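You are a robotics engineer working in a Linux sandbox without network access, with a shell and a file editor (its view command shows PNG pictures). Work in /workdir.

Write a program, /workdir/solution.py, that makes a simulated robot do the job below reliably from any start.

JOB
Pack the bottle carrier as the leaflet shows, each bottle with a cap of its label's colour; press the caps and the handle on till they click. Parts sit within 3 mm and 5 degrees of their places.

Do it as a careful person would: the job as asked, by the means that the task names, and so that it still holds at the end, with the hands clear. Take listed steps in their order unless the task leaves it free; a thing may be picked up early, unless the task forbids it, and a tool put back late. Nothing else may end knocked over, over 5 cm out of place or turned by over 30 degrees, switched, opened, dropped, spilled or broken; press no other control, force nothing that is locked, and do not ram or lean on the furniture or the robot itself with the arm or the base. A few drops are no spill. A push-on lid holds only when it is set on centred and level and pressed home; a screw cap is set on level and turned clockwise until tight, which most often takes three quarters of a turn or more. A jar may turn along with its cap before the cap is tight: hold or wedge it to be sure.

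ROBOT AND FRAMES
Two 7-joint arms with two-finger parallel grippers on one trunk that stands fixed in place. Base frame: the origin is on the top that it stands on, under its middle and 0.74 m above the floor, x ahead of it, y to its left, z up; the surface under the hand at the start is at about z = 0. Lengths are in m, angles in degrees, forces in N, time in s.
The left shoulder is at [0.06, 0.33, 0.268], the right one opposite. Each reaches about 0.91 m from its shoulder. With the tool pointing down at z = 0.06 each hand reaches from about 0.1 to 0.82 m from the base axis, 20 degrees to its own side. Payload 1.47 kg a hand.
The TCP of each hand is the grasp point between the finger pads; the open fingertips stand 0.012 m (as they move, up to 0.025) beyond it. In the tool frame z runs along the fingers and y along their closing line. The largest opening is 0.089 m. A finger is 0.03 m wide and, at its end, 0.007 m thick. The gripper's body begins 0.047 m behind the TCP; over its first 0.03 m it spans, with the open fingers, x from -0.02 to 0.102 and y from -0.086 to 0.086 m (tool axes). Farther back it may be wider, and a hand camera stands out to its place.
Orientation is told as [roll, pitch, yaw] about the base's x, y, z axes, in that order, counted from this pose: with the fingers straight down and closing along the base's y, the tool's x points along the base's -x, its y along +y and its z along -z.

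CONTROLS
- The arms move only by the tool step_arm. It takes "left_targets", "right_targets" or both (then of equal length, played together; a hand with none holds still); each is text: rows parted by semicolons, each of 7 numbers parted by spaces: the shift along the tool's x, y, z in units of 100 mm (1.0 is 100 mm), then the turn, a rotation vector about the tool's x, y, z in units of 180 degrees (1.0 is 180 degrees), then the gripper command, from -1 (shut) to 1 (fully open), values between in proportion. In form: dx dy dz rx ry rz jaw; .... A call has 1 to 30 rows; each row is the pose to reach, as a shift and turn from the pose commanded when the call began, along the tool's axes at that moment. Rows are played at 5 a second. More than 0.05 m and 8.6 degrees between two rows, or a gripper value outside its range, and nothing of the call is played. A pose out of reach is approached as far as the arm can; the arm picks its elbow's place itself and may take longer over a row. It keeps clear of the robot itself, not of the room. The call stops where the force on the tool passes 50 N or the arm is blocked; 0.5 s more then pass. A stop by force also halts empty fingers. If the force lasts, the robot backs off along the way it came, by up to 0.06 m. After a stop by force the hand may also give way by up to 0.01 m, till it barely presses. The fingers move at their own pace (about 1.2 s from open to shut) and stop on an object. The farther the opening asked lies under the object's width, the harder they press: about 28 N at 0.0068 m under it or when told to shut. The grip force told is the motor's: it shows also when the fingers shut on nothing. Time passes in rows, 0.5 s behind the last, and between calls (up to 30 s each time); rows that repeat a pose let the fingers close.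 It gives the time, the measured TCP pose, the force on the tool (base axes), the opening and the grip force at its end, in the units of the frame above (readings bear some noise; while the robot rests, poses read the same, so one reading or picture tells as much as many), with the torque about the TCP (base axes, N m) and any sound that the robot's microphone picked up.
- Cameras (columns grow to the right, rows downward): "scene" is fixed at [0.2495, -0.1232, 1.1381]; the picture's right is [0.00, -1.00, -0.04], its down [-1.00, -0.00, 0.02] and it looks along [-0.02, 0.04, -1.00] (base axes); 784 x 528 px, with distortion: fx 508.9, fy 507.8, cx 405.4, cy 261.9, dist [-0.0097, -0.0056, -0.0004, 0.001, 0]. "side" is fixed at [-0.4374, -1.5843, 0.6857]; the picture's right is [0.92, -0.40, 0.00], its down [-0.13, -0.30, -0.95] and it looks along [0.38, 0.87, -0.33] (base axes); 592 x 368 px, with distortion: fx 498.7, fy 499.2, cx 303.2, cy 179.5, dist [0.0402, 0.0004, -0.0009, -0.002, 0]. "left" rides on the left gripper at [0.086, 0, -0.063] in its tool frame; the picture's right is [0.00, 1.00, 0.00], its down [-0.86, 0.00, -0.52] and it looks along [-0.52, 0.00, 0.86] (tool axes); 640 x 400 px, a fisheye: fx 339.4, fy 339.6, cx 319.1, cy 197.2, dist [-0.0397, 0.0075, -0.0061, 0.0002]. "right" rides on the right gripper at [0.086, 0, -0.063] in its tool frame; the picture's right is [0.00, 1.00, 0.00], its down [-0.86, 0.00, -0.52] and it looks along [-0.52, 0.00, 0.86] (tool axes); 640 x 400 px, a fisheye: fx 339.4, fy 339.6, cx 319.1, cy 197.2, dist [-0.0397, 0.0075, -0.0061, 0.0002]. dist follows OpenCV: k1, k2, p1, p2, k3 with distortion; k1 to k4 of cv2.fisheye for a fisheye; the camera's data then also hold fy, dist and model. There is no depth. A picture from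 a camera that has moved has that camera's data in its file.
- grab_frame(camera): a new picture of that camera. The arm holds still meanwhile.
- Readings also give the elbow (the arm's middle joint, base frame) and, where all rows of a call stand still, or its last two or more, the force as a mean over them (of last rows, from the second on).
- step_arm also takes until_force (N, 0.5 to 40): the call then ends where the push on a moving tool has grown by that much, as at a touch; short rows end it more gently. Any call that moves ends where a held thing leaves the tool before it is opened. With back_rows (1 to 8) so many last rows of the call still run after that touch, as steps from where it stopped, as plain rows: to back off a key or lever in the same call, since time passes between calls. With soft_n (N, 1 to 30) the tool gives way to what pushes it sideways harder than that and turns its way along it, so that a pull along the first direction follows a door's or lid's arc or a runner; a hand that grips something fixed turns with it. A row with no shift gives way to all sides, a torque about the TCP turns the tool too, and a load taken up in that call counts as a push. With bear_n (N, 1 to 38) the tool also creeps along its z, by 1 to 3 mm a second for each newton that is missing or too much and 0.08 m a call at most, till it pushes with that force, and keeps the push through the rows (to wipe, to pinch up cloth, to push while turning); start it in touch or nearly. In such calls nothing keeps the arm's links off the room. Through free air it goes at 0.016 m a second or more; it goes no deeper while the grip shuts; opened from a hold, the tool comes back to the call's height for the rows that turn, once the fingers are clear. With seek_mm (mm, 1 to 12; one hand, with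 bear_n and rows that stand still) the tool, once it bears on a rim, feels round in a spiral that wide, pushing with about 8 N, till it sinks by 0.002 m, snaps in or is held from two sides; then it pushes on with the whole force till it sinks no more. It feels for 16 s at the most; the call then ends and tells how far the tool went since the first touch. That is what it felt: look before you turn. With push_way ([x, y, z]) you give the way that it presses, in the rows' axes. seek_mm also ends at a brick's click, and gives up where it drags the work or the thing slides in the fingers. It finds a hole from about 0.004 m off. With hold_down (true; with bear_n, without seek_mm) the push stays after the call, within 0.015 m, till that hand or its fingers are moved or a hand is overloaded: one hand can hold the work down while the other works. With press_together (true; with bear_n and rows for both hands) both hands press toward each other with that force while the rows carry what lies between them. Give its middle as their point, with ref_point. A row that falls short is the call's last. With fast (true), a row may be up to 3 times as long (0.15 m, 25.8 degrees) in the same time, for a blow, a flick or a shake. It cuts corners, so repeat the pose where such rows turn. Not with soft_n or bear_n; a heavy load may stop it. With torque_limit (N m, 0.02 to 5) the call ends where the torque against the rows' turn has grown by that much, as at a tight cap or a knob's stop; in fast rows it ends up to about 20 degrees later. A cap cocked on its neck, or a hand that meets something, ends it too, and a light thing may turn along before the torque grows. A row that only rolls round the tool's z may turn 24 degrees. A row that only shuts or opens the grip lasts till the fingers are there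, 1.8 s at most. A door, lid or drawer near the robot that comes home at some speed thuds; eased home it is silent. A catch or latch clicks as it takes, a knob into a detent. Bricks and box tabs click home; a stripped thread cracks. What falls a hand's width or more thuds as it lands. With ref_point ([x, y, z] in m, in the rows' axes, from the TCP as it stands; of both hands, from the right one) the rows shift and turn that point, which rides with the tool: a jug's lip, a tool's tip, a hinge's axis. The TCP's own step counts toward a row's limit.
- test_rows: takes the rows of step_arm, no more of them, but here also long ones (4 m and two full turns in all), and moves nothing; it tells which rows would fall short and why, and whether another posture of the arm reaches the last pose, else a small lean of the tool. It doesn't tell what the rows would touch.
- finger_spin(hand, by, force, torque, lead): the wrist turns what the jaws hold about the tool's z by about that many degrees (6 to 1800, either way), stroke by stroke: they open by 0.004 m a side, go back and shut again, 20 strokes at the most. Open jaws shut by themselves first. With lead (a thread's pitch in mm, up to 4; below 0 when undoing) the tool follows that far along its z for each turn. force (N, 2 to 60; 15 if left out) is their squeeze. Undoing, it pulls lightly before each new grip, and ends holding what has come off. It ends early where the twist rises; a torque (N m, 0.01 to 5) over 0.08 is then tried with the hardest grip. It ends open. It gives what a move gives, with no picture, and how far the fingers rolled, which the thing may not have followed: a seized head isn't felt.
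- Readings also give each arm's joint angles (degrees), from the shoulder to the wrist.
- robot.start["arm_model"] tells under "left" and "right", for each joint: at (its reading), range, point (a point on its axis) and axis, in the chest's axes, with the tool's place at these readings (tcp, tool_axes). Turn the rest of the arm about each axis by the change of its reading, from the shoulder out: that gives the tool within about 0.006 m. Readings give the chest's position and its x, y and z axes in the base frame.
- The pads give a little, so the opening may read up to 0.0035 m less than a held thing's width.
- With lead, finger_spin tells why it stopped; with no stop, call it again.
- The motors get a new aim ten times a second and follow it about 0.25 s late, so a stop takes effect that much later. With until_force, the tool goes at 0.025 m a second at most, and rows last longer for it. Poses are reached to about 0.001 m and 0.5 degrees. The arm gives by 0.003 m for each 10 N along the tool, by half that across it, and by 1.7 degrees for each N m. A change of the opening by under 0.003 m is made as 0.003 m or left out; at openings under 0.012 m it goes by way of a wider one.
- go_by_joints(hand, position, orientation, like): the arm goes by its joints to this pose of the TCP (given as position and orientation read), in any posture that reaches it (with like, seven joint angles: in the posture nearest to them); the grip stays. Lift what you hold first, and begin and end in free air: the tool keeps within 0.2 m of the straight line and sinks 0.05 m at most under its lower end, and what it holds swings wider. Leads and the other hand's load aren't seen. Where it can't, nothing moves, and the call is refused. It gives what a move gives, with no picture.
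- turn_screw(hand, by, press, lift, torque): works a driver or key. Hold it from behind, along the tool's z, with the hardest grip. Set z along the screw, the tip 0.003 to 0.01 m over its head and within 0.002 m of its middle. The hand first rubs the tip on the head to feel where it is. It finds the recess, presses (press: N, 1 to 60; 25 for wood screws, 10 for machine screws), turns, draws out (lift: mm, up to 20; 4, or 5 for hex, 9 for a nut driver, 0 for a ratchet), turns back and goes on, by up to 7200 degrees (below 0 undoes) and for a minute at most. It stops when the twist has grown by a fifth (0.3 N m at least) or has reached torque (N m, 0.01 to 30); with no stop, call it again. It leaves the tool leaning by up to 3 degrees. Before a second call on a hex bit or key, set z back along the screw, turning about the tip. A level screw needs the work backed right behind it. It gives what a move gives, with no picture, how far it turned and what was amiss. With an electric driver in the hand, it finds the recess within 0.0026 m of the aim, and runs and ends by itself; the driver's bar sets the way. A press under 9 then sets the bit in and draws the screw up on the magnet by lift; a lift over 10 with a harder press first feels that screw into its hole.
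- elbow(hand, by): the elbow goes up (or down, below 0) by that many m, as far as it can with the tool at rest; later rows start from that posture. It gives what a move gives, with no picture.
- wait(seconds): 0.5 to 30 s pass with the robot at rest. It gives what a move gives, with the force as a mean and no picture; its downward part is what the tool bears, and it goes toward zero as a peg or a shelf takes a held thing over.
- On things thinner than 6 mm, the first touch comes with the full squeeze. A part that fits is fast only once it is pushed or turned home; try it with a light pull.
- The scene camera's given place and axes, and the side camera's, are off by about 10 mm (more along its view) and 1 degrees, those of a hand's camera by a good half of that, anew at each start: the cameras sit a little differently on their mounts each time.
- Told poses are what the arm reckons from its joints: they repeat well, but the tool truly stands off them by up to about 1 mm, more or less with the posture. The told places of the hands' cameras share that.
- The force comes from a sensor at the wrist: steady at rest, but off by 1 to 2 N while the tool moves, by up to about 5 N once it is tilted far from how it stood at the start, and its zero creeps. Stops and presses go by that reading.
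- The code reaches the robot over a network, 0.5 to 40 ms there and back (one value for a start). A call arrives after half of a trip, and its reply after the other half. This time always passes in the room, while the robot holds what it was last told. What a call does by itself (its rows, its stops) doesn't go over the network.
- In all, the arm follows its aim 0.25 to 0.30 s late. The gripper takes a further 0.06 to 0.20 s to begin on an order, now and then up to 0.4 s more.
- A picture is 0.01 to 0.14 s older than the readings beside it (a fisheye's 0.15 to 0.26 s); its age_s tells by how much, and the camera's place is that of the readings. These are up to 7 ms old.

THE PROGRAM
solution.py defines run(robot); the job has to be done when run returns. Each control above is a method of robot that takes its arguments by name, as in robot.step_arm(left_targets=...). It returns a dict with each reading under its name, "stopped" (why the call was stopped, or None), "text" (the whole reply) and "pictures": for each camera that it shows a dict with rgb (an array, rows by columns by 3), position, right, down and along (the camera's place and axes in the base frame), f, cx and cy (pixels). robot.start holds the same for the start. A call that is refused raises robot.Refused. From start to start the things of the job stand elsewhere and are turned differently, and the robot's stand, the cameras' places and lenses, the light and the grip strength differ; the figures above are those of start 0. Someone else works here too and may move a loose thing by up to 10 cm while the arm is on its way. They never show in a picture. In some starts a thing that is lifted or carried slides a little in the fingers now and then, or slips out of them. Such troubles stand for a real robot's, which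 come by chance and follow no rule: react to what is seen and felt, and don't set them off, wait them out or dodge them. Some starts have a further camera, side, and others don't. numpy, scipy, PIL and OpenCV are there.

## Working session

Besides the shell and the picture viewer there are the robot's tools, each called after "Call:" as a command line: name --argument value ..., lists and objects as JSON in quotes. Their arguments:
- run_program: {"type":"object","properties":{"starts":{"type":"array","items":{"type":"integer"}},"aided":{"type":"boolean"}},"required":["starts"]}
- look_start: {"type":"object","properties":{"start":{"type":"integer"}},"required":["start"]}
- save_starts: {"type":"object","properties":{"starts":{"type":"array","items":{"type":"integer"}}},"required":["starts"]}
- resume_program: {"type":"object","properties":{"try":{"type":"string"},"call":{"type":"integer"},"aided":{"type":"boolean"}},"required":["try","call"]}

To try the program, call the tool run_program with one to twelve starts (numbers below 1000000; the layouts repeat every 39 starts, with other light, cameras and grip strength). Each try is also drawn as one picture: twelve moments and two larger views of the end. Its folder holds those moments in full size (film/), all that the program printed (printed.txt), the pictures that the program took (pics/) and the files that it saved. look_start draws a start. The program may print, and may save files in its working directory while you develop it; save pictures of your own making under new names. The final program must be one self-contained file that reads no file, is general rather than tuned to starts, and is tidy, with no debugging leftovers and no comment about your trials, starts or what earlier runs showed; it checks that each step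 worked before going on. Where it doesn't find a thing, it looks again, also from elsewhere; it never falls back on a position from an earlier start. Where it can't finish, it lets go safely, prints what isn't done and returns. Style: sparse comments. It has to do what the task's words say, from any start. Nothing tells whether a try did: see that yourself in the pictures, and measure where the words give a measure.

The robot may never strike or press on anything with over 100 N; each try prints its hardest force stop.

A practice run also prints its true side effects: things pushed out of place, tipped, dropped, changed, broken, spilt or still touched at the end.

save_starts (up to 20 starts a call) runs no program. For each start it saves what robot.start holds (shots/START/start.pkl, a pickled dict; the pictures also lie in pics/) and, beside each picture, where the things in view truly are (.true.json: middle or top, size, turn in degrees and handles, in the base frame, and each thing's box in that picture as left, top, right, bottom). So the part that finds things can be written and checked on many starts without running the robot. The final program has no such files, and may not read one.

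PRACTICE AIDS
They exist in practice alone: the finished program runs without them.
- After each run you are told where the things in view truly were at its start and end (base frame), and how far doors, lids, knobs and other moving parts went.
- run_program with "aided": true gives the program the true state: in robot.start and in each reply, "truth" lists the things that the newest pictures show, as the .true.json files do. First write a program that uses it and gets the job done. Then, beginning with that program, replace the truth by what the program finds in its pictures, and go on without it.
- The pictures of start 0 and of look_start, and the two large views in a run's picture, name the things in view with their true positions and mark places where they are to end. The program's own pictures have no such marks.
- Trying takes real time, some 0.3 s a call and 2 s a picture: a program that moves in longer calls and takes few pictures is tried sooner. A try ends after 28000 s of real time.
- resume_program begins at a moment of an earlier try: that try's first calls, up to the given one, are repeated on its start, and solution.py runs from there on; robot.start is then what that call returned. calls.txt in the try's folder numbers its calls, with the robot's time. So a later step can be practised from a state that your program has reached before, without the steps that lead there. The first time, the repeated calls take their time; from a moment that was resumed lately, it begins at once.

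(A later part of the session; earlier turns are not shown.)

```bash
cd /workdir; cat src/d_fit.py src/e_find.py src/f_reach.py
```

```text
# ---------------------------------------------------------------- fitting outlines to pictures

CHANNEL = {"wood": (1, -1, 0), "red": (0.5, -0.5, 0), "blue": (0, -0.8, 0.8), "green": (-0.8, 1.6, -0.8),
           "paper": (0.5, -0.5, 0.5), "black": (-0.3, -0.3, -0.3)}
SLOPE = np.array([[1, 2, 3, 2, 0, -2, -3, -2, -1]], np.float32) / 16


def in_the_way(shot, others, X):
    """Which points of the camera's frame are hidden behind the hand or other things."""
    far = np.linalg.norm(X, axis=-1)
    rays, hidden = X / far[..., None], np.zeros(far.shape, bool)
    for other in others:
        hidden |= other.depth(shot, rays) < far - 0.002
    return hidden


def outline_of(shot, thing, others):
    """The visible outline in the camera's frame: points, tangents, normals and their skins."""
    C = thing.seen_from(shot)
    eye = inv(C)[:3, 3]
    step = 3.0 * max(min(p.distance(eye) for p in thing.parts), 0.03) / shot.f[0]
    found, skins = [], []
    for part in thing.parts:
        if part.skin not in CHANNEL:
            continue
        P, T, N = part.outline(eye, step)
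        keep = np.ones(len(P), bool)
        beside = unit(P - eye + N * np.linalg.norm(P - eye, axis=1, keepdims=True) * 2.5 / shot.f[0])
        for other in thing.parts:
            hit = other.depth(eye, beside)
            keep &= hit > (np.linalg.norm(P - eye, axis=1) - 0.002 if isinstance(part, Ring) else 9)
        found.append(np.stack([apply(C, P), T @ C[:3, :3].T, N @ C[:3, :3].T])[:, keep])
        skins += [part.skin] * keep.sum()
    X, T, N = np.concatenate(found, 1)
    keep = shot.inside(shot.pixel(X), 5) & (X[:, 2] > 0.01)
    others = [o for o in others if o is not thing] + thing.contents
    for side in (-2.5, 2.5):
        beside = X + N * side * X[:, 2:] / shot.f[0]
        keep[keep] = ~in_the_way(shot, others, beside[keep])
    alike = [o for o in others if o.parts[0].skin and o.parts[0].skin == thing.parts[0].skin]
    keep[keep] = ~in_the_way(shot, alike, 99 * beside[keep])
    return X[keep], T[keep], N[keep], np.array(skins, str)[keep]


def edges_of(shot, thing, others, reach):
    """For each outline point: its place, its normal in the picture, and the edge found along that."""
    X, T, N, skins = outline_of(shot, thing, others)
    uv = shot.pixel(X)
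    along = unit(shot.pixel(X + 1e-4 * T) - uv)
    out = along[:, ::-1] * (1, -1)
    out *= np.sign(((shot.pixel(X + 1e-4 * N) - uv) * out).sum(1))[:, None]
    k = np.arange(-reach - 3, reach + 3.1, 0.5)
    line = uv[:, None] + k[:, None] * out[:, None]
    colour = sum(sample(shot.image, line + a * along[:, None]) for a in (-1, 0, 1)) / 3
    drop = np.zeros(line.shape[:2], np.float32)
    for skin in set(skins):
        rows = skins == skin
        slope = cv2.filter2D(colour[rows] @ np.float32(CHANNEL[skin]), -1, SLOPE)
        like = sample(shot.looks[skin], line[rows])
        drop[rows] = slope * (0.3 + 0.7 * np.roll(like, 4, 1)) * (1 - 0.7 * np.roll(like, -5, 1))
    i, j = np.arange(len(X)), (drop[:, 6:-6] * (1 - 0.4 * (k[6:-6] / reach) ** 2)).argmax(1) + 6
    a, b, c = drop[i, j - 1], drop[i, j], drop[i, j + 1]
    offset = k[j] + 0.25 * np.clip((a - c) / np.minimum(a - 2 * b + c, -1e-6), -2, 2)
    light = np.where(skins == "black", 1, np.clip(colour[i, j - 4].max(-1), 0.4, 1))
    return X, out, uv + offset[:, None] * out, ramp(b / light, 0.025, 0.09)


def fit(views, free, reaches=(8, 4, 2.5)):
    """Adjusts the free guesses till outlines lie on edges. A view is (shot, thing, what may hide it).

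    Returns for each view the share of the outline that lies on an edge, and the outline's length in points."""
    at = {id(g): slice(6 * i, 6 * i + 6) for i, g in enumerate(free)}
    for reach in reaches:
        found = []
        for shot, thing, others in views:
            X, out, edge, trust = edges_of(shot, thing, others, reach)
            found.append((apply(inv(thing.seen_from(shot)), X), out, edge, trust))
        for scale in np.array([0.6, 0.4, 0.25, 0.2]) * reach:
            H, slope, shares = np.zeros((6 * len(free),) * 2), np.zeros(6 * len(free)), []
            for g in free:
                H[at[id(g)], at[id(g)]] = g.info
                slope[at[id(g)]] = g.info @ to_vec(inv(g.prior) @ g.T)
            for (shot, thing, _), (P, out, edge, trust) in zip(views, found):
                C = thing.seen_from(shot)
                X = apply(C, P)
                uv = shot.pixel(X)
                miss = ((uv - edge) * out).sum(1)
                pull = np.stack([((shot.pixel(X + 1e-5 * e) - uv) * out).sum(1) for e in np.eye(3)], 1) / 1e-5
                pull = np.c_[pull, np.cross(X, pull)]
                links = [(thing.place, twist(C)), (shot.mount, -np.eye(6))]
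                if not thing.hand:
                    links.append((shot.error, -twist(inv(shot.lens @ shot.mount.T))))
                J = np.zeros((len(X), len(slope)))
                for g, link in links:
                    if id(g) in at:
                        J[:, at[id(g)]] = pull @ link
                weight = trust / (1 + (miss / scale) ** 2) ** 2 / max(1.0, scale) ** 2
                H += J.T @ (J * weight[:, None])
                slope += J.T @ (miss * weight)
                shares.append(((trust * (np.abs(miss) < 1.2)).sum() / max(len(X), 1), len(X)))
            move = np.linalg.solve(H, -slope)
            for g in free:
                g.T = g.T @ from_vec(move[at[id(g)]])
    spread = np.linalg.inv(H)
    for g in free:
        g.cover = spread[at[id(g)], at[id(g)]]
    return shares


def fingers_in(shot):
    return Thing("fingers", parts=finger_shape(shot.gap), hand=shot.hand)


# ---------------------------------------------------------------- finding things

LEAN = turn(EX, 60)
SEARCH = {  # kind: grid in m, turn that brings it back to itself, step of turn, height of its colour
    "leaflet": (0.025, 360, 10, 0.0), "carrier": (0.014, 180, 12, 0.04), "rack": (0.01, 360, 12, 0.04),
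    "handle": (0.008, 180, 6, 0.012), "bottle": (0.005, 0, 0, 0.068), "cap": (0.005, 0, 0, 0.017)}
AGAINST = {"wood": {"table": 1}, "green": {"table": 0.4}, "red": {"table": 1}, "blue": {"table": 1},
           "paper": {"table": 1, "wood": 1}, "ink": {"table": 1, "paper": 0.5}, "black": {"table": 1}}


def evidence_of(shot, skin):
    return shot.looks[skin] - sum(k * shot.looks[other] for other, k in AGAINST[skin].items())


def agreement(shot, thing, poses):
    """For each pose, how well the picture has the thing's colours there: from -1 to 1."""
    C, scores = (inv(shot.camera) @ poses).astype(np.float32), []
    for skin, (P, N) in thing.samples.items():
        evidence, parts = evidence_of(shot, skin), []
        for chunk in np.array_split(C, 1 + len(C) * len(P) // 300000):
            back = chunk[:, :3, :3].transpose(0, 2, 1)
            X = P @ back + chunk[:, None, :3, 3]
            weight = np.maximum(-((N @ back) * unit(X)).sum(-1), 0)
            uv = shot.pixel(X)
            value = sample(evidence, uv) * (shot.inside(uv) & (X[..., 2] > 0))
            parts.append((weight * value).sum(1) / (weight.sum(1) + 1e-12))
        scores.append(np.concatenate(parts))
    return np.mean(scores, 0)


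def sight_of(shot, thing, others):
    """The share of a thing that should be in plain view; of that, how much shows bare table and how much its colours."""
    C, rows, match = thing.seen_from(shot), [], []
    for skin, (P, N) in thing.samples.items():
        X = apply(C, P)
        area, uv = np.maximum(-(N @ C[:3, :3].T * unit(X)).sum(1), 0), shot.pixel(X)
        seen = shot.inside(uv) & (X[:, 2] > 0) & (area > 0)
        seen[seen] = ~in_the_way(shot, [o for o in others if o is not thing], X[seen])
        bare = seen.copy()
        bare[seen] = ~in_the_way(shot, thing.contents, X[seen])
        rows.append((area.sum(), area[seen].sum(), area[bare].sum(), area[bare] @ sample(shot.looks["table"], uv[bare])))
        if bare.any():
            match.append(area[bare] @ sample(evidence_of(shot, skin), uv[bare]) / area[bare].sum())
    whole, seen, bare, table = np.sum(rows, 0) + 1e-12
    return seen / whole, table / bare, np.mean(match) if match else 0.0


def on_table(spots, rest):
    """Poses for rows of x, y and yaw."""
    T = np.tile(np.eye(4), (len(spots), 1, 1))
    c, s = np.cos(np.radians(spots[:, 2])), np.sin(np.radians(spots[:, 2]))
    T[:, 0, 0], T[:, 0, 1], T[:, 1, 0], T[:, 1, 1], T[:, :2, 3] = c, -s, s, c, spots[:, :2]
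    return T @ rest


def best_spots(shot, thing, seeds, rest, count):
    """The poses near the seeds that suit the picture best, each with its agreement."""
    grid, period, step, _ = SEARCH[thing.kind]
    cells = np.unique(np.round(seeds[:, :2] / grid), axis=0) * grid
    if not len(cells):
        return []
    yaws = np.arange(0, period, step) if period else np.zeros(1)
    spots = np.c_[np.repeat(cells, len(yaws), 0), np.tile(yaws, len(cells))]
    score, picked = agreement(shot, thing, on_table(spots, rest)), []
    while len(picked) < count and score.max() > 0.15:
        picked.append(spots[score.argmax()])
        turned = np.abs((spots[:, 2] - picked[-1][2] + period / 2) % max(period, 1) - period / 2)
        score[(np.linalg.norm(spots[:, :2] - picked[-1][:2], axis=1) < 4 * grid) & (turned <= 3 * step)] = -1
    if not picked:
        return []
    spots, around = np.array(picked), np.array(list(itertools.product((0, -1, 1), repeat=3)))
    for size in (0.6, 0.4, 0.3, 0.15):
        trial = spots[:, None] + around * (grid, grid, step) * size
        score = agreement(shot, thing, on_table(trial.reshape(-1, 3), rest)).reshape(len(spots), -1)
        spots = trial[np.arange(len(spots)), score.argmax(1)]
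    return sorted(zip(score.max(1), on_table(spots, rest)), key=lambda found: -found[0])


def table_in(shot):
    """A test for whether spots lie on the part of the table that the picture shows."""
    top = cv2.morphologyEx((shot.looks["table"] > 0.7).astype(np.uint8), cv2.MORPH_OPEN, np.ones((7, 7)))
    v, u = np.nonzero(top[::4, ::4])
    P = shot.on_plane(4.0 * np.c_[u, v], 0.0)[:, :2]
    P = P[np.hypot(*P.T) < 1.3]
    if len(P) < 20:
        return lambda Q: np.zeros(len(Q), bool)
    hull = cv2.convexHull(np.float32(P))[:, 0]
    out = unit(np.roll(hull, -1, 0) - hull)[:, ::-1] * (1, -1)
    return lambda Q: (Q[:, :2] @ out.T < (hull * out).sum(1)).all(1) & (np.hypot(Q[:, 0], Q[:, 1]) < 1.1)


def resting(thing, side=0.01, degrees=5.0, up=0.0, lean=0.0):
    """Lets a fit move a thing over the table, and no more than is given off it."""
    thing.place.expect((side, side, up, lean, lean, degrees), pose(R=thing.T[:3, :3].T))
    return thing.place


def settle(shot, thing, others):
    """Fits a thing that rests on the table and tells whether the picture bears it out."""
    size = shot.f[0] * SEARCH[thing.kind][0] / np.linalg.norm(thing.seen_from(shot)[:3, 3])
    reaches = (int(np.clip(size, 5, 14)), 4, 2)
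    share, length = fit([(shot, thing, others)], [resting(thing)], reaches)[0]
    seen, _, match = sight_of(shot, thing, others)
    thing.merit = share * match
    return share > 0.4 and length > 12 and seen > (0.3 if length > 90 and not thing.colour else 0.6) and thing.merit > 0.25


def overlaps(thing, others):
    P = apply(thing.T, thing.cloud[::3])
    return any(clearance(o.parts, o.T, P) < -0.004 for o in others if not o.hand)


def clearance(parts, T, cloud):
    """How far these solids, at the pose T, stay from the points."""
    P = apply(inv(T), cloud)
    lo, hi = np.min([p.mid - p.half for p in parts], 0), np.max([p.mid + p.half for p in parts], 0)
    P = P[((P > lo - 0.03) & (P < hi + 0.03)).all(1)]
    return min(p.distance(P).min() for p in parts) if len(P) else 0.03


def find(shot, model, others, where, most=1):
    """Things like the model in a picture. where tells which spots of the table count; others are known things."""
    grid, _, _, height = SEARCH[model.kind]
    v, u = np.nonzero(shot.looks["table" if model.kind == "leaflet" else model.colour or "wood"][::2, ::2] > 0.6)
    uv = 2.0 * np.c_[u, v]
    seeds = shot.on_plane(uv[shot.inside(uv)], height)
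    seeds = seeds[np.unique(np.round(seeds[:, :2] / grid * 2), axis=0, return_index=True)[1]]
    seeds = seeds[where(seeds)]
    seeds = seeds[~in_the_way(shot, others, 9 * apply(inv(shot.camera), seeds))]
    if model.kind == "bottle":
        seeds = (seeds[:, None] + 0.014 * np.r_[circle(6), [0 * EZ]]).reshape(-1, 3)
    found = []
    for score, T in best_spots(shot, model, seeds, LEAN if model.kind == "leaflet" else np.eye(4), 3 + 2 * most):
        if score < 0.25 or len(found) == most:
            break
        thing = model.at(T)
        if not overlaps(thing, others + found) and settle(shot, thing, others + found):
            found.append(thing)
    return found


# ---------------------------------------------------------------- room for the arms

FLIP = turn(EX, 180)
SHOULDER = {"left": np.array([0.06, 0.33, 0.268]), "right": np.array([0.06, -0.33, 0.268])}
OVER = 0.2  # what is carried passes this high
PITCHES = (0, -10, 10, -20, 20, -30, 30, 40)
GRIP = {  # kind: where the pads take it (along, up), the TCP's distance behind that, its width, the opening
    "long": (0.039, 0.055, 0.017, 0.005, 0.022), "short": (0.025, 0.055, 0.017, 0.005, 0.022),
    "bottle": (0, 0.115, 0.015, 0.019, 0.036), "cap": (0, 0.019, 0.015, 0.024, 0.038),
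    "handle": (0, 0.011, 0.017, 0.024, 0.038)}


def fixtures(hand):
    """The robot's mast and the feet of its arms, as that hand meets them."""
    found = [Thing("mast", parts=[Rod(0.053, (0, 0.08), None), Box((-0.12, 0.072), both(0.031), (0.08, 0.1), None)]),
             Thing("pole", T=shift(z=0.1) @ turn(EY, -22), parts=[Rod(0.02, (0, 0.6), None)])]
    for side, p in SHOULDER.items():
        foot = [Rod(0.065, (0, 0.015), None), Rod(0.05, (0, 0.17), None), Box((-0.1, 0), both(0.03), (0, 0.05), None),
                Rod(0.055 if side == hand else 0.11, (0.17, 0.33), None)]
        found.append(Thing("foot", T=shift(*p[:2]), parts=foot))
    return found


@functools.lru_cache
def hand_shape(gap):
    """The room that a hand takes, with its way back along the tool."""
    end, half = tip(gap) + 0.0024, gap / 2
    spans = [(both(0.015), (s * half, s * (half + wide)), end - back)
             for s in (-1, 1) for wide, back in ((0.007, 0), (0.0135, 0.012))]
    spans += [(both(0.012), both(half + 0.025), end - 0.036), (both(0.008), both(half + 0.05), end - 0.046),
              (both(0.025), both(0.05), -0.044), (both(0.038), both(0.05), -0.075),
              ((-0.057, 0), both(0.017), -0.078), ((0.069, 0.108), both(0.018), -0.046),
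              ((0, 0.1), both(0.018), -0.07), (both(0.045), both(0.05), -0.14)]
    return [Box(x, y, (z, -0.3), None) for x, y, z in spans]


def grip_on(kind, pitch):
    """The tool's pose in the frame of the thing that it takes."""
    along, up, back = GRIP[kind][:3]
    return shift(along, 0, up) @ FLIP @ turn(EY, pitch) @ shift(z=-back)


def copies(kind, T):
    """The poses in which a thing at T looks the same."""
    return [T @ turn(EZ, a) for a in range(0, 360, 15 if kind in ("bottle", "cap") else 180)]


def bearing(hand, T):
    """A tool pose as radius, azimuth and height about the shoulder, the wrist's turn and the tool's pitch."""
    d = T[:2, 3] - SHOULDER[hand][:2]
    azimuth, yaw = np.degrees([np.arctan2(d[1], d[0]), np.arctan2(T[0, 1], -T[1, 1])])
    pitch = np.degrees(np.arctan2(T[2, 0], -T[2, 2]))
    return np.array([np.hypot(*d), azimuth, T[2, 3], (yaw - azimuth + 180) % 360 - 180, pitch])


def at_bearing(hand, r, azimuth, z, wrist=0.0, pitch=0.0):
    return shift(*SHOULDER[hand][:2]) @ turn(EZ, azimuth) @ planar(r, 0, wrist, z) @ FLIP @ turn(EY, pitch)


def limbs(hand, T):
    """About where the wrist and the raised elbow are, from the shoulder."""
    behind = T[:3, 3] - 0.247 * T[:3, 2] - SHOULDER[hand]
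    out = unit(behind * (1, 1, 0))
    wrist = behind - 0.076 * unit(out - T[:3, 2] * (out @ T[:3, 2]))
    d = np.linalg.norm(wrist)
    rise = np.arctan2(wrist[2], wrist @ out) + np.arccos(np.clip((d * d - 0.0346) / (0.5954 * d), -1, 1))
    return wrist, 0.298 * (np.cos(rise) * out + np.sin(rise) * EZ)


def strain(hand, T):
    """How awkward a pose is for an arm: from 0, and infinite out of reach."""
    r, azimuth, _, wrist, _ = bearing(hand, T)
    span = np.linalg.norm(limbs(hand, T)[0])
    if not 0.108 < span < 0.643 or abs(wrist) > 165 or abs(azimuth) > 135 or r < 0.095:
        return np.inf
    return (0.5 * (wrist / 120) ** 2 + 4 * ramp(abs(wrist), 125, 165) + 1.5 * ramp(span, 0.18, 0.108)
            + 1.5 * ramp(span, 0.59, 0.643) + ramp(abs(azimuth), 90, 135))


def cheapest(options, extra):
    """Yields (cost, option) from the cheapest on; extra gives a further cost that is slow to work out."""
    heap = [(cost, i, False, option) for i, (cost, option) in enumerate(options) if np.isfinite(cost)]
    heapq.heapify(heap)
    while heap:
        cost, i, whole, option = heapq.heappop(heap)
        if whole:
            yield cost, option
        elif np.isfinite(cost := cost + extra(option)):
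            heapq.heappush(heap, (cost, i, True, option))


class Room:
    """What one arm has to keep clear of."""

    def __init__(self, hand, things, wall):
        self.hand, self.wall = hand, wall
        self.cloud = np.concatenate([apply(t.T, t.cloud) for t in things + fixtures(hand)])

    def free(self, poses, gap, load=None):
        """The least clearance of the hand and its load over these poses."""
        lo, hi = np.min(poses, 0)[:3, 3], np.max(poses, 0)[:3, 3]
        cloud = self.cloud[((self.cloud > lo - (0.22, 0.22, 0.16)) & (self.cloud < hi + (0.22, 0.22, 0.4))).all(1)]
        least = 0.03
        for T in poses:
            arm = SHOULDER[self.hand] + limbs(self.hand, T)
            corners = apply(T, [(0.108, 0, -0.046), (0.015, 0, 0.025), (-0.015, 0, 0.025)])
            least = min(least, clearance(hand_shape(round(gap, 3)), T, cloud), corners[:, 2].min() + 0.004,
                        -apply(inv(self.wall), np.r_[arm, [corners[0], T[:3, 3]]])[:, 1].max() - 0.06)
            if load:
                least = min(least, clearance(load.parts, T @ load.T, cloud))
        return least

    def visits(self, ways, gap):
        """Yields (cost, way) for the straight ways (pose above, pose at the work) that the hand can go."""
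        def risk(way):
            straight = np.allclose(unit(way[1][:3, 3] - way[0][:3, 3]), way[1][:3, 2], atol=0.02)
            room = self.free([blend(*way, s) for s in ((1,) if straight else (1, 0.85, 0.7, 0.5, 0.25, 0))], gap)
            return np.inf if room < 0.001 else 4 * ramp(room, 0.006, 0.001) + ramp(room, 0.02, 0.006)

        return cheapest([(max(strain(self.hand, T) for T in way), way) for way in ways], risk)


def way_to_take(T, lift):
    """Along the tool, from where a thing would be lifted by that much."""
    return T @ shift(z=lift / T[2, 2]), T


def way_to_put(T, lift):
    return shift(z=lift) @ T, T
```

```bash
cd /workdir; cat src/g_arm.py src/h_world.py src/i_survey.py src/z_dev.py
```

```text
# ---------------------------------------------------------------- moving an arm

class Trouble(Exception):
    """A step did not go as planned."""


class Arm:
    def __init__(self, robot, hand):
        self.robot, self.hand, self.reply = robot, hand, robot.start
        self.aim, self.opening = self.pose, self.gap
        self.mount = Guess(np.eye(4), (0.004, 0.004, 0.009, 0.5, 0.5, 0.5))
        self.load = None
        self.way = None
        self.parked = False
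        self.snaps = 0
        self.wrist_sense = np.sign(robot.start["arm_model"][hand]["axis"][6][2])

    @property
    def pose(self):
        return read_pose(self.reply, self.hand)

    @property
    def gap(self):
        return self.reply[self.hand + "_finger_gap"]

    @property
    def wrench(self):
        return np.r_[self.reply[self.hand + "_wrist_force"], self.reply[self.hand + "_wrist_torque"]]

    @property
    def bearing(self):
        """Where the tool is aimed, with the wrist's turn counted on the side that its joint is on."""
        b = bearing(self.hand, self.aim)
        joint = self.wrist_sense * self.reply[self.hand + "_joint angles"][6]
        b[3] += 360 * np.round((joint - b[3]) / 360)
        return b

    def call(self, control, **arguments):
        try:
            return getattr(self.robot, control)(**arguments)
        except self.robot.Refused as refusal:
            raise Trouble(f"{control} was refused: {refusal}")

    def rows(self, path):
        jaw = np.clip(self.opening / 0.0444 - 1, -1, 1)
        moves = [to_vec(inv(self.aim) @ T) for T in path]
        text = "; ".join(" ".join(f"{x:.5f}" for x in (*v[:3] * 10, *v[3:] / np.pi, jaw)) for v in moves)
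        return {self.hand + "_targets": text}

    def play(self, path, **options):
        """Runs along the poses; tells whether a touch ended it."""
        self.parked = False
        for first in range(0, len(path), 30):
            part = path[first:first + 30]
            self.reply = self.call("step_arm", **self.rows(part), **options)
            self.snaps += any(sound in str(self.reply.get("heard")) for sound in ("snap", "click"))
            stopped = self.reply["stopped"]
            if stopped and "row's line" in stopped:
                ends = [self.aim] + part
                line = [blend(A, B, s) for A, B in zip(ends, ends[1:]) for s in np.linspace(0, 1, 81)]
                self.aim = min(line, key=lambda T, p=self.pose[:3, 3]: np.linalg.norm(T[:3, 3] - p))
                return True
            if stopped:
                self.aim = self.pose
                raise Trouble(f"the {self.hand} arm stopped: {stopped}")
            self.aim = part[-1]
        return False

    def line(self, T, step=0.04, **options):
        far, turned = apart(self.aim, T)
        n = int(max(1, np.ceil(far / step), np.ceil(turned / 7.5)))
        return self.play([blend(self.aim, T, (i + 1) / n) for i in range(n)], **options)

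    def arrive(self):
        """In free air the hand has to be where it is aimed."""
        wanted = self.aim
        for _ in range(2):
            far, turned = apart(self.pose, wanted)
            if far < 0.003 and turned < 1.5:
                return
            self.aim = self.pose
            self.line(wanted)
        if apart(self.pose, wanted)[0] > 0.003 or apart(self.pose, wanted)[1] > 1.5:
            self.aim = self.pose
            raise Trouble(f"the {self.hand} hand fell short")

    def move(self, T):
        self.line(T)
        self.arrive()

    def feel(self, T, force, step=0.04):
        """Turns to T where it is, then goes there gently; tells whether it touched on the way."""
        turned = pose(self.aim[:3, 3], T[:3, :3])
        if apart(self.aim, turned)[1] > 0.3:
            self.line(turned)
        self.aim = turned
        return self.line(T, step, until_force=force)

    def lower(self, T):
        if self.feel(T, 6):
            raise Trouble(f"the {self.hand} hand met something on its way down")
        self.arrive()

    def grip(self, opening):
        self.opening = opening
        self.play([self.aim])

    def look(self):
        self.reply = self.call("wait", seconds=0.5)  # a picture is older than its readings
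        picture = self.call("grab_frame", camera=self.hand)["pictures"][self.hand]
        self.shot = Shot(picture, self.mount, self.hand, self.pose, self.gap)
        return self.shot

    def preview(self, T):
        """The camera as it would stand with the tool at T."""
        shot = copy.copy(self.shot)
        shot.base, shot.gap, shot.error = T, self.gap, Guess(np.eye(4), (0,) * 6)
        return shot

    def holds(self, kind):
        return abs(self.gap - GRIP[kind][3] + 0.001) < 0.003

    def can_play(self, path):
        keep = np.unique(np.linspace(len(path) - 1, 0, min(len(path), 30)).round().astype(int))
        return "fall short" not in self.call("test_rows", **self.rows([path[i] for i in keep]))["text"]

    def route(self, T, room, start=None):
        """Poses that lead round the shoulder to T, clear of everything; None if there is no such way."""
        a, b = self.bearing if start is None else bearing(self.hand, start), bearing(self.hand, T)
        plans = [[a, b]] if min(a[0], b[0]) > 0.26 or np.abs(a - b)[[1, 3]].max() < 15 else []
        for far, high in ((0.7, 0), (0.5, 0), (0.6, 0.33), (0.4, 0), (0.45, 0.4), (0.3, 0), (0.3, 0.42)):
            via = [np.r_[np.clip(p[0], 0.28, far), p[1], max(a[2], b[2], high), p[3:]] for p in (a, b)]
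            plans.append([a, *via, b])
        ends = [room.free([at_bearing(self.hand, *p)], self.gap, self.load) for p in (a, b)]
        for knots in plans:
            path = []
            for p, q in zip(knots, knots[1:]):
                d = np.abs(q - p)
                length = np.linalg.norm([d[0], np.radians(d[1]) * max(p[0], q[0]), d[2]])
                n = int(np.ceil(max(length / 0.04, np.hypot((q - p)[[1, 3]].sum(), d[4]) / 7.5, d[3] / 12)))
                path += [at_bearing(self.hand, *(p + (q - p) * (i + 1) / n)) for i in range(n)]
            path = path[:-1] + [T]
            spans = [np.linalg.norm(limbs(self.hand, P)[0]) for P in path]
            if max(spans) <= max(0.643, spans[0]) and room.free(path, self.gap, self.load) >= min(0.015, 0.8 * min(ends)):
                return path
        return None

    def travel(self, T, room):
        path = self.route(T, room)
        if path is None:
            raise Trouble(f"the {self.hand} hand has no clear way")
        self.play(path)
        self.arrive()
        self.raise_elbow()

    def raise_elbow(self):
        best = SHOULDER[self.hand] + limbs(self.hand, self.aim)[1]
        if np.linalg.norm(self.reply[self.hand + "_elbow"] - best) > 0.1 and best[2] > self.reply[self.hand + "_elbow"][2]:
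            self.reply = self.call("elbow", hand=self.hand, by=float(best[2] - self.reply[self.hand + "_elbow"][2]))

    def back_out(self):
        """Leaves the work by the way it came."""
        if self.way:
            (top, low), self.way = self.way, None
            rise = top[2, 3] - self.aim[2, 3]
            if rise > 0.002:
                self.move(shift(*(top - low)[:3, 3] * rise / (top - low)[2, 3]) @ self.aim)


# ---------------------------------------------------------------- what is where

class World:
    def __init__(self):
        self.things = []
        self.packed = []
        self.slots = list(RACK)
        self.due = {("leaflet", None): 1, ("carrier", None): 1, ("rack", None): 1,
                    **{(kind, colour): 2 for kind in ("bottle", "cap") for colour in COLOURS}, ("handle", None): 1}

    def all(self, kind, colour=None):
        return [t for t in self.things if (t.kind, t.colour) == (kind, colour)]

    def one(self, kind):
        if not self.all(kind):
            raise Trouble(f"the {kind} is not to be seen")
        return self.all(kind)[0]

    def model(self, kind, colour):
        thing = Thing(kind, colour, parts=rack_shape(self.slots) if kind == "rack" else None)
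        thing.packed = self.packed if kind == "carrier" else []
        return thing

    def dividers(self):
        return [Thing(kind, T=rack.T @ shift(0, y, FLOOR)) for rack in self.all("rack") for kind, y in self.slots]

    def around(self, shot, load=None, but=None):
        """Everything that may hide a thing in this picture."""
        hand = [fingers_in(shot)] + ([load] if load else []) if shot.hand else []
        return hand + [part for t in self.things if t is not but for part in [t] + t.contents]

    def room(self, hand, but=None):
        things = [part for t in self.things if t.kind != "rack" for part in [t] + t.contents] + self.dividers()
        things += [Thing("rack", T=rack.T, parts=rack_shape()) for rack in self.all("rack")]
        things = [t for t in things if not but or t.kind != but.kind or apart(t.T, but.T)[0] > 0.015]
        walls = [leaflet.T @ inv(LEAN) @ shift(y=0.22) for leaflet in self.all("leaflet")]
        return Room(hand, things, walls[0] if walls else shift(y=9))

    def follow(self, shot, thing, load=None):
        """Brings a known thing's place up to date; tells whether it is there."""
        others, trial = self.around(shot, load, thing), thing.at(thing.T)
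        if not settle(shot, trial, others) or (thing.colour and trial.merit < 0.35):
            near = thing.cloud[:, :2].max() + 0.045
            found = find(shot, thing, others, lambda P: np.linalg.norm(P[:, :2] - thing.T[:2, 3], axis=1) < near)
            if not found:
                return False
            trial = found[0]
        self.put(thing, trial.T)
        return True

    @staticmethod
    def put(thing, T):
        if thing.kind == "carrier":
            T = min(copies("carrier", T), key=lambda C: apart(C, thing.T)[1])
        thing.place.T = T

    def see(self, shot, load=None):
        """Follows the things in plain view, forgets those that are gone, and looks for those that are missing."""
        eye, confirmed = shot.camera[:3, 3], []
        for thing in list(self.things):
            seen, bare, _ = sight_of(shot, thing, self.around(shot, load, thing))
            if thing.kind == "leaflet" or not shot.hand or seen < 0.35 or np.linalg.norm(thing.T[:3, 3] - eye) > 0.6:
                continue
            if self.follow(shot, thing, load):
                confirmed.append(thing)
            elif bare > 0.65 and seen > 0.6:
                self.forget(thing)
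        table = table_in(shot)
        for (kind, colour), due in self.due.items():
            missing = due - len(self.all(kind, colour))
            if missing > 0:
                reach = 0.62 if shot.hand and kind != "leaflet" else 9
                for thing in find(shot, self.model(kind, colour), self.around(shot, load),
                                  lambda P: table(P) & (np.linalg.norm(P - eye, axis=1) < reach), missing):
                    confirmed.append(self.add(thing))
        return confirmed

    def add(self, thing):
        if thing.kind == "carrier" and self.packed:
            T, thing = thing.T, self.last_carrier
            self.put(thing, T)
        self.things.append(thing)
        return thing

    def forget(self, thing):
        if thing in self.things:
            self.things.remove(thing)
        if thing.kind == "carrier":
            self.last_carrier = thing


# ---------------------------------------------------------------- looking round

def seat_camera(shot):
    """Finds how a hand's camera sits from the outline of the fingers."""
    tried = []
    for offset in [side + z * EZ for z in (0, 0.014, -0.012) for side in [0 * EZ, *0.007 * circle(6)]]:
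        shot.mount.T = shift(*offset)
        tried.append((fit([(shot, fingers_in(shot), [])], [shot.mount], (20, 10, 5, 2.5))[0][0], shot.mount.T))
        if tried[-1][0] > 0.75:
            break
    shot.mount.T = max(tried, key=lambda t: t[0])[1]


def viewpoints(point, height):
    """Tool poses from whose camera, at that height, the point is in plain view; each with its pitch."""
    for yaw, pitch in itertools.product(range(0, 360, 20), (0, 20, 35)):
        R = (turn(EZ, yaw) @ FLIP @ turn(EY, pitch))[:3, :3]
        ray = R @ (-0.34, 0, 0.94)
        yield pose(point + ray * (height - point[2]) / ray[2] - R @ LENS[:3, 3], R), pitch


def colour_order(shot, leaflet, others):
    """The colours of the leaflet's view from above, left to right; None unless they are plain to see."""
    sheet = leaflet.at(leaflet.T)
    if not settle(shot, sheet, others):
        return None
    spots = np.array([[(x, y, 0) + 0.005 * d for y in (0.026, 0.07) for d in circle(4)] for x in (0.077, 0.107, 0.137)])
    uv = shot.project(apply(sheet.T, spots))
    votes = np.array([(sample(shot.looks[colour], uv) * shot.inside(uv)).mean(1) for colour in COLOURS])
    order = tuple(COLOURS[i] for i in votes.argmax(0))
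    return order if len(set(order)) == 3 and votes.max(0).min() > 0.7 else None


class Survey:
    """The two arms and what they know of the table."""

    def __init__(self, robot):
        self.robot, self.world = robot, World()
        self.arms = {hand: Arm(robot, hand) for hand in HANDS}
        self.order = None
        self.checked = []

    def look(self, arm):
        shot = arm.look()
        self.checked += self.world.see(shot, arm.load)
        for leaflet in self.world.all("leaflet"):
            self.order = self.order or colour_order(shot, leaflet, [fingers_in(shot)])
        return shot

    def look_from_above(self):
        picture = self.arms["left"].call("grab_frame", camera="scene")["pictures"]["scene"]
        self.world.see(Shot(picture, Guess(np.eye(4), (0,) * 6)))

    def park(self, arm):
        if arm.parked:
            return
        arm.back_out()
        room, side = self.world.room(arm.hand), np.sign(SHOULDER[arm.hand][1])
        for azimuth in (70, 45, 95, 20, 0, -20):
            T = at_bearing(arm.hand, 0.4, side * azimuth, 0.36, 0, arm.bearing[4] if arm.load else 0)
            if room.free([T], arm.gap, arm.load) >= 0.03 and arm.route(T, room):
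                arm.travel(T, room)
                break
        arm.parked = True

    def make_room_for(self, arm):
        for other in self.arms.values():
            if other is not arm:
                self.park(other)

    def view(self, point, height, hands=HANDS, wrist=None):
        """Takes a hand's camera to where it sees the point; gives the picture, or None."""
        rooms = {hand: self.world.room(hand) for hand in hands}
        options = [(strain(hand, T) + pitch / 25 + 0.5 * self.arms[hand].parked
                    + (0 if wrist is None else abs(bearing(hand, T)[3] - wrist) / 15), (self.arms[hand], T))
                   for hand in hands for T, pitch in viewpoints(point, height)]
        clear = cheapest(options, lambda o: 0 if rooms[o[0].hand].free([o[1]], o[0].gap, o[0].load) > 0.02 else np.inf)
        for _, (arm, T) in itertools.islice(clear, 4):
            self.make_room_for(arm)
            path = arm.route(T, rooms[arm.hand])
            if path and arm.can_play(path):
                arm.travel(T, rooms[arm.hand])
                return self.look(arm)
        return None

    def calibrate(self, arm):
        """Refines how the camera sits, from pictures of the carrier and the fingers taken from several sides."""
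        shots = []
        for wrist, height, opening in 2 * ((-100, 0.36, 0.0888), (-30, 0.29, 0.0888), (40, 0.36, 0.03), (110, 0.29, 0.06)):
            carrier, arm.opening = self.need("carrier")[0], opening
            before, self.checked = carrier.T, [t for t in self.checked if t is not carrier]
            shot = self.view(apply(carrier.T, (0, 0, 0.05)), height, [arm.hand], wrist)
            if apart(carrier.T, before)[0] > 0.015:
                shots = []
            if shot and carrier in self.checked:
                shots.append(shot)
            if len(shots) == 4:
                break
        if len(shots) > 1:
            views = [(shot, carrier, self.world.around(shot, but=carrier)) for shot in shots]
            views += [(shot, fingers_in(shot), []) for shot in shots]
            free = [arm.mount, resting(carrier, up=0.0007)]
            fit(views, free, (12, 7, 4))
            fit(views, free + [shot.error for shot in shots], (3, 2.5))
            carrier.place.T = planar(*carrier.T[:2, 3], yaw_of(carrier.T))

    def need(self, kind, colour=None):
        """The things of a kind; searches the table while none is known."""
        world = self.world
        if not world.all(kind, colour):
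            for arm in self.arms.values():
                self.park(arm)
            self.look_from_above()
        for r, azimuth, hand in itertools.product((0.3, 0.62), (-45, 10, 65, -100), HANDS):
            if not world.all(kind, colour):
                point = at_bearing(hand, r, azimuth * np.sign(SHOULDER[hand][1]), 0)[:3, 3]
                self.view(point, 0.42, [hand])
        if not world.all(kind, colour):
            raise Trouble(f"no {Thing(kind, colour)} was found")
        return world.all(kind, colour)

    def prepare(self):
        for arm in self.arms.values():
            seat_camera(arm.look())
            self.look(arm)
        self.look_from_above()
        for arm in self.arms.values():
            self.park(arm)
        self.look_from_above()
        self.need("leaflet")
        for arm in self.arms.values():
            self.calibrate(arm)
            for thing in list(self.world.things):
                nearest = min(HANDS, key=lambda hand: bearing(hand, thing.T)[0])
                if nearest == arm.hand and thing not in self.checked and thing.kind != "leaflet":
                    self.view(thing.T[:3, 3], 0.42)
        leaflet = self.world.one("leaflet")
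        if not self.order:
            self.view(apply(leaflet.T, (0.1, 0.05, 0)), 0.4)
        carrier = self.need("carrier")[0]
        carrier.place.T = max(copies("carrier", carrier.T), key=lambda T: T[:3, 0] @ leaflet.T[:3, 0])


# ---- development only
import pickle, time, traceback, os
np.set_printoptions(suppress=True, precision=2, linewidth=220)
DEV = dict(n=0, t=0, job=None, pics=0, cpu=time.process_time())
def pv(T): v = to_vec(T); return np.r_[v[:3] * 1e3, np.degrees(v[3:])].round(2)
def say(*a): print(f"[{DEV['n']} t{DEV['t']:.0f} p{DEV['pics']}]", *a, flush=True)
_call = Arm.call
def call(self, control, **k):
    r = _call(self, control, **k); DEV['n'] += 1; DEV['t'] = r.get('time', DEV['t'])
    if r.get('heard'): say('   heard', r['heard'])
    if control == 'test_rows' and 'short' in r['text']: say('   test_rows', r['text'][:150])
    if control == 'elbow': say('   elbow', self.hand, k['by'], r[self.hand + '_elbow'])
    if control == 'grab_frame': DEV['pics'] += 1; DEV['pic'] = r['pictures'][k['camera']]
    return r
Arm.call = call
_look = Arm.look
def look(self):
    s = _look(self); j = DEV['job']; s.n = DEV['pics']; w = j.world
    ok, jpg = cv2.imencode('.png', DEV['pic']['rgb'][..., ::-1])
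    pickle.dump(dict(pic={**DEV['pic'], 'rgb': None}, png=jpg, hand=self.hand, tool=s.base, gap=s.gap, mount=self.mount.T, slots=list(w.slots), due=dict(w.due),
                     things=[(t.kind, t.colour, t.T) for t in w.things], packed=[(t.kind, t.colour, t.T) for t in w.packed],
                     load=self.load and (self.load.kind, self.load.colour, self.load.T)), open(f"s{s.n:03d}.pkl", 'wb'))
    return s
Arm.look = look
def wrap(cls, name, show):
    f = getattr(cls, name) if cls else globals()[name]
    def g(*a, **k):
        r = f(*a, **k); m = show(r, *a)
        if m: say(name, *m)
        return r
    setattr(cls, name, g) if cls else globals().__setitem__(name, g)
def brief(t): return f"{(t.colour or '')[:1]}{t.kind[:3]}({t.T[0,3]*1e3:.0f},{t.T[1,3]*1e3:.0f})"
_see = World.see
def see(self, shot, load=None):
    old = {id(t): (t, t.T) for t in self.things}; r = _see(self, shot, load)
    m = ['+' + brief(t) for t in self.things if id(t) not in old] + ['-' + brief(t) for t, _ in old.values() if t not in self.things]
    m += ['~' + brief(t) + '%.0f' % (1e3 * apart(t.T, T)[0]) for t, T in old.values() if apart(t.T, T)[0] > 0.008]
    if m: say('see', shot.hand, *m)
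    return r
World.see = see
wrap(Survey, 'calibrate', lambda r, s, arm: (arm.hand, pv(arm.mount.T), pv(s.world.one('carrier').T)))
wrap(Survey, 'prepare', lambda r, s: (s.order, *[brief(t) for t in s.world.things]))
wrap(Job, 'go_over', lambda r, s, step: ('=====', str(step), r[0].hand, brief(r[1]), bearing(r[0].hand, r[0].way[1])))
wrap(Job, 'check_load', lambda r, s, arm, shot: r is not None and (round(r, 2), pv(arm.load.T @ FLIP), arm.gap))
wrap(Job, 'go_to_seat', lambda r, s, arm, step: (bearing(arm.hand, arm.aim),))
wrap(None, 'measure', lambda r, shot, thing, *a: (str(thing), pv(inv(thing.T) @ r)))
def note(self, what, x, arm, seat=None, point=None, free=None):
    if seat is None: return say('  ', what, round(x * 1e3, 1))
    w = arm.wrench - free; R = seat[:3, :3]
    say('  ', what, round(x * 1e3, 1), 'at', (apply(inv(seat) @ arm.pose @ arm.load.T, point) - point) * 1e3, 'rot', pv(inv(seat) @ arm.pose @ arm.load.T)[3:], 'F', w[:3] @ R, 'M', w[3:] @ R)
Job.note = note
wrap(Arm, 'grip', lambda r, s, o: (o, s.gap, s.reply[s.hand + '_finger_force']))
def plain(t): return t and (t.kind, t.colour, t.T, t.hand)
def dump(j, i):
    w = j.world
    st = dict(i=i, order=j.order, slots=w.slots, due=w.due, things=[plain(t) for t in w.things], packed=[plain(t) for t in w.packed],
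              arms={h: {**{k: v for k, v in vars(a).items() if k not in ('robot', 'mount', 'load', 'reply', 'shot')}, 'reply': {k: v for k, v in a.reply.items() if k not in ('pictures',)}, 'mount': a.mount.T, 'load': plain(a.load)} for h, a in j.arms.items()})
    pickle.dump(st, open(f"state{DEV['n']}.pkl", 'wb'))
def restore(j, st):
    w = j.world; j.order = st['order']; w.slots = st['slots']; w.due = st['due']
    w.packed += [Thing(k, c, T) for k, c, T, _ in st['packed']]; w.things = [w.model(k, c).at(T) for k, c, T, _ in st['things']]
    for h, a in j.arms.items():
        d = dict(st['arms'][h]); a.mount.T = d.pop('mount'); l = d.pop('load'); a.load = l and Thing(l[0], l[1], l[2], hand=h); vars(a).update(d)
_pack = Job.pack
def pack(self, step):
    dump(self, 0); say('pack', str(step)); return _pack(self, step)
Job.pack = pack
STATE = None
_prepare = Survey.prepare
def prepare(self):
    if STATE is None: return _prepare(self)
    import base64; restore(self, pickle.loads(base64.b64decode(STATE)))
Survey.prepare = prepare
_init = Survey.__init__
def init(self, robot):
    if STATE is not None:
        import base64; st = pickle.loads(base64.b64decode(STATE))
        robot.start = {**st['arms']['left']['reply'], **robot.start, 'arm_model': {h: {'axis': [[0, 0, 1]] * 7} for h in HANDS}}
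    _init(self, robot); DEV['job'] = self
Survey.__init__ = init
_run = run
def run(robot):
    try: _run(robot)
    except Exception: traceback.print_exc(file=__import__('sys').stdout)
    say('end cpu', round(time.process_time() - DEV['cpu']))
```

```bash
cd /workdir; ls runs/021_start0 | head -30; cut -c1-190 runs/021_start0/printed.txt | tail -45
```

```text
calls.txt
film
film.png
pics
printed.txt
s001.pkl
s002.pkl
s003.pkl
s004.pkl
s007.pkl
s008.pkl
s009.pkl
s010.pkl
s011.pkl
s012.pkl
s013.pkl
s014.pkl
s015.pkl
s016.pkl
s017.pkl
s018.pkl
s019.pkl
s020.pkl
s021.pkl
s022.pkl
s023.pkl
s024.pkl
s025.pkl
s026.pkl
s027.pkl
[161 t209 p23]    near -0.5 at [-0.59 -0.73 62.65] rot [-0.07  4.3   0.1 ] F [-2.32 -0.48  6.7 ] M [-0.02  0.04  0.  ]
[164 t211 p23]    near 1.5 at [-0.31  1.56 62.35] rot [-0.07  4.3   0.1 ] F [-1.64 -0.46  5.4 ] M [-0.02  0.05  0.  ]
[169 t215 p23]    near -1.5 at [-0.14 -0.94 62.45] rot [-0.07  4.3   0.1 ] F [-2.37 -0.12  8.1 ] M [-0.07  0.06  0.02]
[174 t219 p23]    near 2.0 at [-0.41  1.42 62.37] rot [-0.16  4.2   0.04] F [-1.66 -1.22  6.6 ] M [-0.07  0.02 -0.01]
[177 t222 p23]    near -2.0 at [ 0.19 -2.06 62.69] rot [0.02 4.1  0.16] F [-1.48  0.13  6.5 ] M [ 0.06 -0.07  0.  ]
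short divider: the short divider did not find its groove
[179 t224 p23] pack short divider
[187 t233 p25] measure carrier [ 0.27 -0.31 -0.18 -0.01 -0.04 -0.02]
[187 t233 p25] go_to_seat [  0.37  37.91   0.16 -13.   -19.67]
[189 t236 p25]    rim 0.0 at [ 0.68  5.39 69.81] rot [ 0.13  0.02 -0.02] F [-0.36 -0.06  0.5 ] M [-0.02 -0.05  0.01]
[192 t239 p25]    near 3.0 at [-0.32  3.37 60.09] rot [0.31 4.2  0.1 ] F [-0.22 -0.01  0.2 ] M [ 0.01 -0.04 -0.  ]
[194 t240 p25]    far 3.0 at [ 2.35  3.01 66.41] rot [0.12 4.5  0.08] F [-0.62 -0.16 10.4 ] M [-0.07  0.44  0.04]
[196 t242 p25]    far 0.0 at [ 2.14  0.18 66.41] rot [-0.12  4.5   1.75] F [-0.39 -0.38 10.1 ] M [-0.04  0.44  0.02]
[198 t243 p25]    far 0.8 at [ 1.02  0.03 64.91] rot [-0.21  4.1   1.69] F [-2.94 -0.63 10.1 ] M [-0.05  0.11  0.01]
[200 t245 p25]    far -0.8 at [ 1.58 -0.52 64.81] rot [-0.23  4.1   2.19] F [-3.21 -0.5  10.4 ] M [-0.07  0.1   0.02]
[202 t247 p25]    far 0.0 at [ 1.4  -0.46 64.92] rot [-0.32  4.09  2.12] F [-2.34 -1.24  9.9 ] M [-0.03  0.09 -0.02]
[204 t248 p25]    far 1.6 at [ 1.58  1.08 64.77] rot [-0.28  4.2   1.12] F [-2.58 -0.57  9.2 ] M [-0.07  0.19  0.01]
[206 t250 p25]    far -1.6 at [ 1.49 -1.78 64.81] rot [-0.35  4.29  2.92] F [-3.03 -0.59  9.  ] M [-0.07  0.1   0.  ]
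[208 t251 p25]    far 0.8 at [ 1.28  0.59 64.46] rot [-0.02  4.2   1.41] F [-2.07 -1.14  7.9 ] M [-0.06  0.05 -0.01]
[210 t253 p25]    down 1.2 at [ 0.9   1.26 57.7 ] rot [-0.25 -0.    1.41] F [ 0.39 -1.06  0.4 ] M [-0.05 -0.06  0.02]
[211 t256 p25]    wig 1.2 at [-0.36  1.58 57.1 ] rot [-0.06 -0.    1.55] F [-0.83 -0.83  3.3 ] M [-0.03 -0.02 -0.  ]
[212 t257 p25]    down 1.8 at [-0.81  1.61 57.15] rot [-0.06  0.1   1.55] F [-1.08  0.06  1.2 ] M [-0.07 -0.    0.04]
[213 t260 p25]    wig 1.8 at [ 0.41  1.02 56.6 ] rot [-0.15 -0.    1.48] F [ 0.03 -0.89  0.1 ] M [-0.09 -0.06 -0.  ]
[214 t261 p25]    down 2.5 at [ 0.37  1.02 56.5 ] rot [-0.06 -0.    1.55] F [-0.43 -0.46  0.6 ] M [-0.03 -0.03 -0.  ]
[215 t264 p25]    wig 2.5 at [ 0.55  0.79 56.3 ] rot [-0.15 -0.    1.58] F [-0.22 -0.23  0.3 ] M [-0.06 -0.08  0.01]
[216 t265 p25]    down 2.5 at [ 0.42  0.89 56.1 ] rot [-0.06 -0.    1.55] F [-0.41  0.08  0.4 ] M [ 0.01 -0.03 -0.  ]
[217 t268 p25]    wig 2.5 at [ 0.32  1.06 56.  ] rot [-0.15 -0.    1.48] F [-0.02 -0.98  0.2 ] M [-0.07 -0.07 -0.01]
short divider: the short divider sticks
[219 t270 p25] pack short divider
[227 t279 p27] measure carrier [-0.02 -0.69 -0.01 -0.03 -0.03 -0.14]
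[227 t279 p27] go_to_seat [  0.37  37.97   0.16 -12.21 -19.69]
[229 t283 p27]    rim 0.0 at [ 0.86  4.59 62.18] rot [-0.06  0.08  0.13] F [-0.36  0.17  1.2 ] M [-0.04  0.04  0.01]
[234 t287 p27]    near 3.0 at [-0.91  2.65 59.83] rot [0.12 4.   0.16] F [-0.  -0.   0.3] M [-0.03 -0.03  0.01]
[236 t288 p27]    far 3.0 at [ 1.52  2.5  65.77] rot [-0.05  4.   -0.27] F [-3.6  -1.72 13.  ] M [-0.09  0.13  0.01]
[238 t290 p27]    far 0.0 at [ 2.61  0.38 65.72] rot [-0.1   3.9   1.23] F [-3.13 -0.73 13.1 ] M [-0.05  0.06  0.  ]
[240 t292 p27]    down 1.2 at [ 1.37  0.83 58.84] rot [-0.06 -0.1   1.53] F [0.18 0.14 0.7 ] M [ 0.03 -0.01  0.  ]
[241 t294 p27]    wig 1.2 at [ 0.16  0.99 58.64] rot [-0.16 -0.1   1.46] F [ 0.37 -0.62  0.8 ] M [-0.09 -0.02 -0.  ]
[242 t296 p27]    down 1.8 at [ 0.12  0.8  58.2 ] rot [-0.06 -0.    1.53] F [-0.57 -0.5   1.1 ] M [-0.02  0.01 -0.01]
[243 t298 p27]    wig 1.8 at [ 0.12  0.31 57.94] rot [-0.06 -0.1   1.53] F [ 0.18 -0.09  1.1 ] M [-0.05 -0.04  0.01]
[244 t299 p27]    down 2.5 at [ 0.21  0.76 58.  ] rot [-0.06 -0.    1.53] F [-0.09  0.04  0.6 ] M [ 0.03 -0.01  0.  ]
[245 t302 p27]    wig 2.5 at [ 0.57  0.46 57.74] rot [-0.16 -0.1   1.46] F [ 0.19 -0.98  0.6 ] M [-0.06 -0.06 -0.01]
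[246 t303 p27]    down 2.5 at [ 0.31  0.35 57.7 ] rot [-0.16 -0.    1.56] F [-0.31 -0.41  0.7 ] M [-0.04 -0.01 -0.01]
[247 t306 p27]    wig 2.5 at [ 0.74  0.91 57.54] rot [-0.06 -0.1   1.53] F [ 0.23 -0.22  0.6 ] M [-0.04 -0.03 -0.  ]
short divider: the short divider sticks
[249 t308 p27] end cpu 18
```

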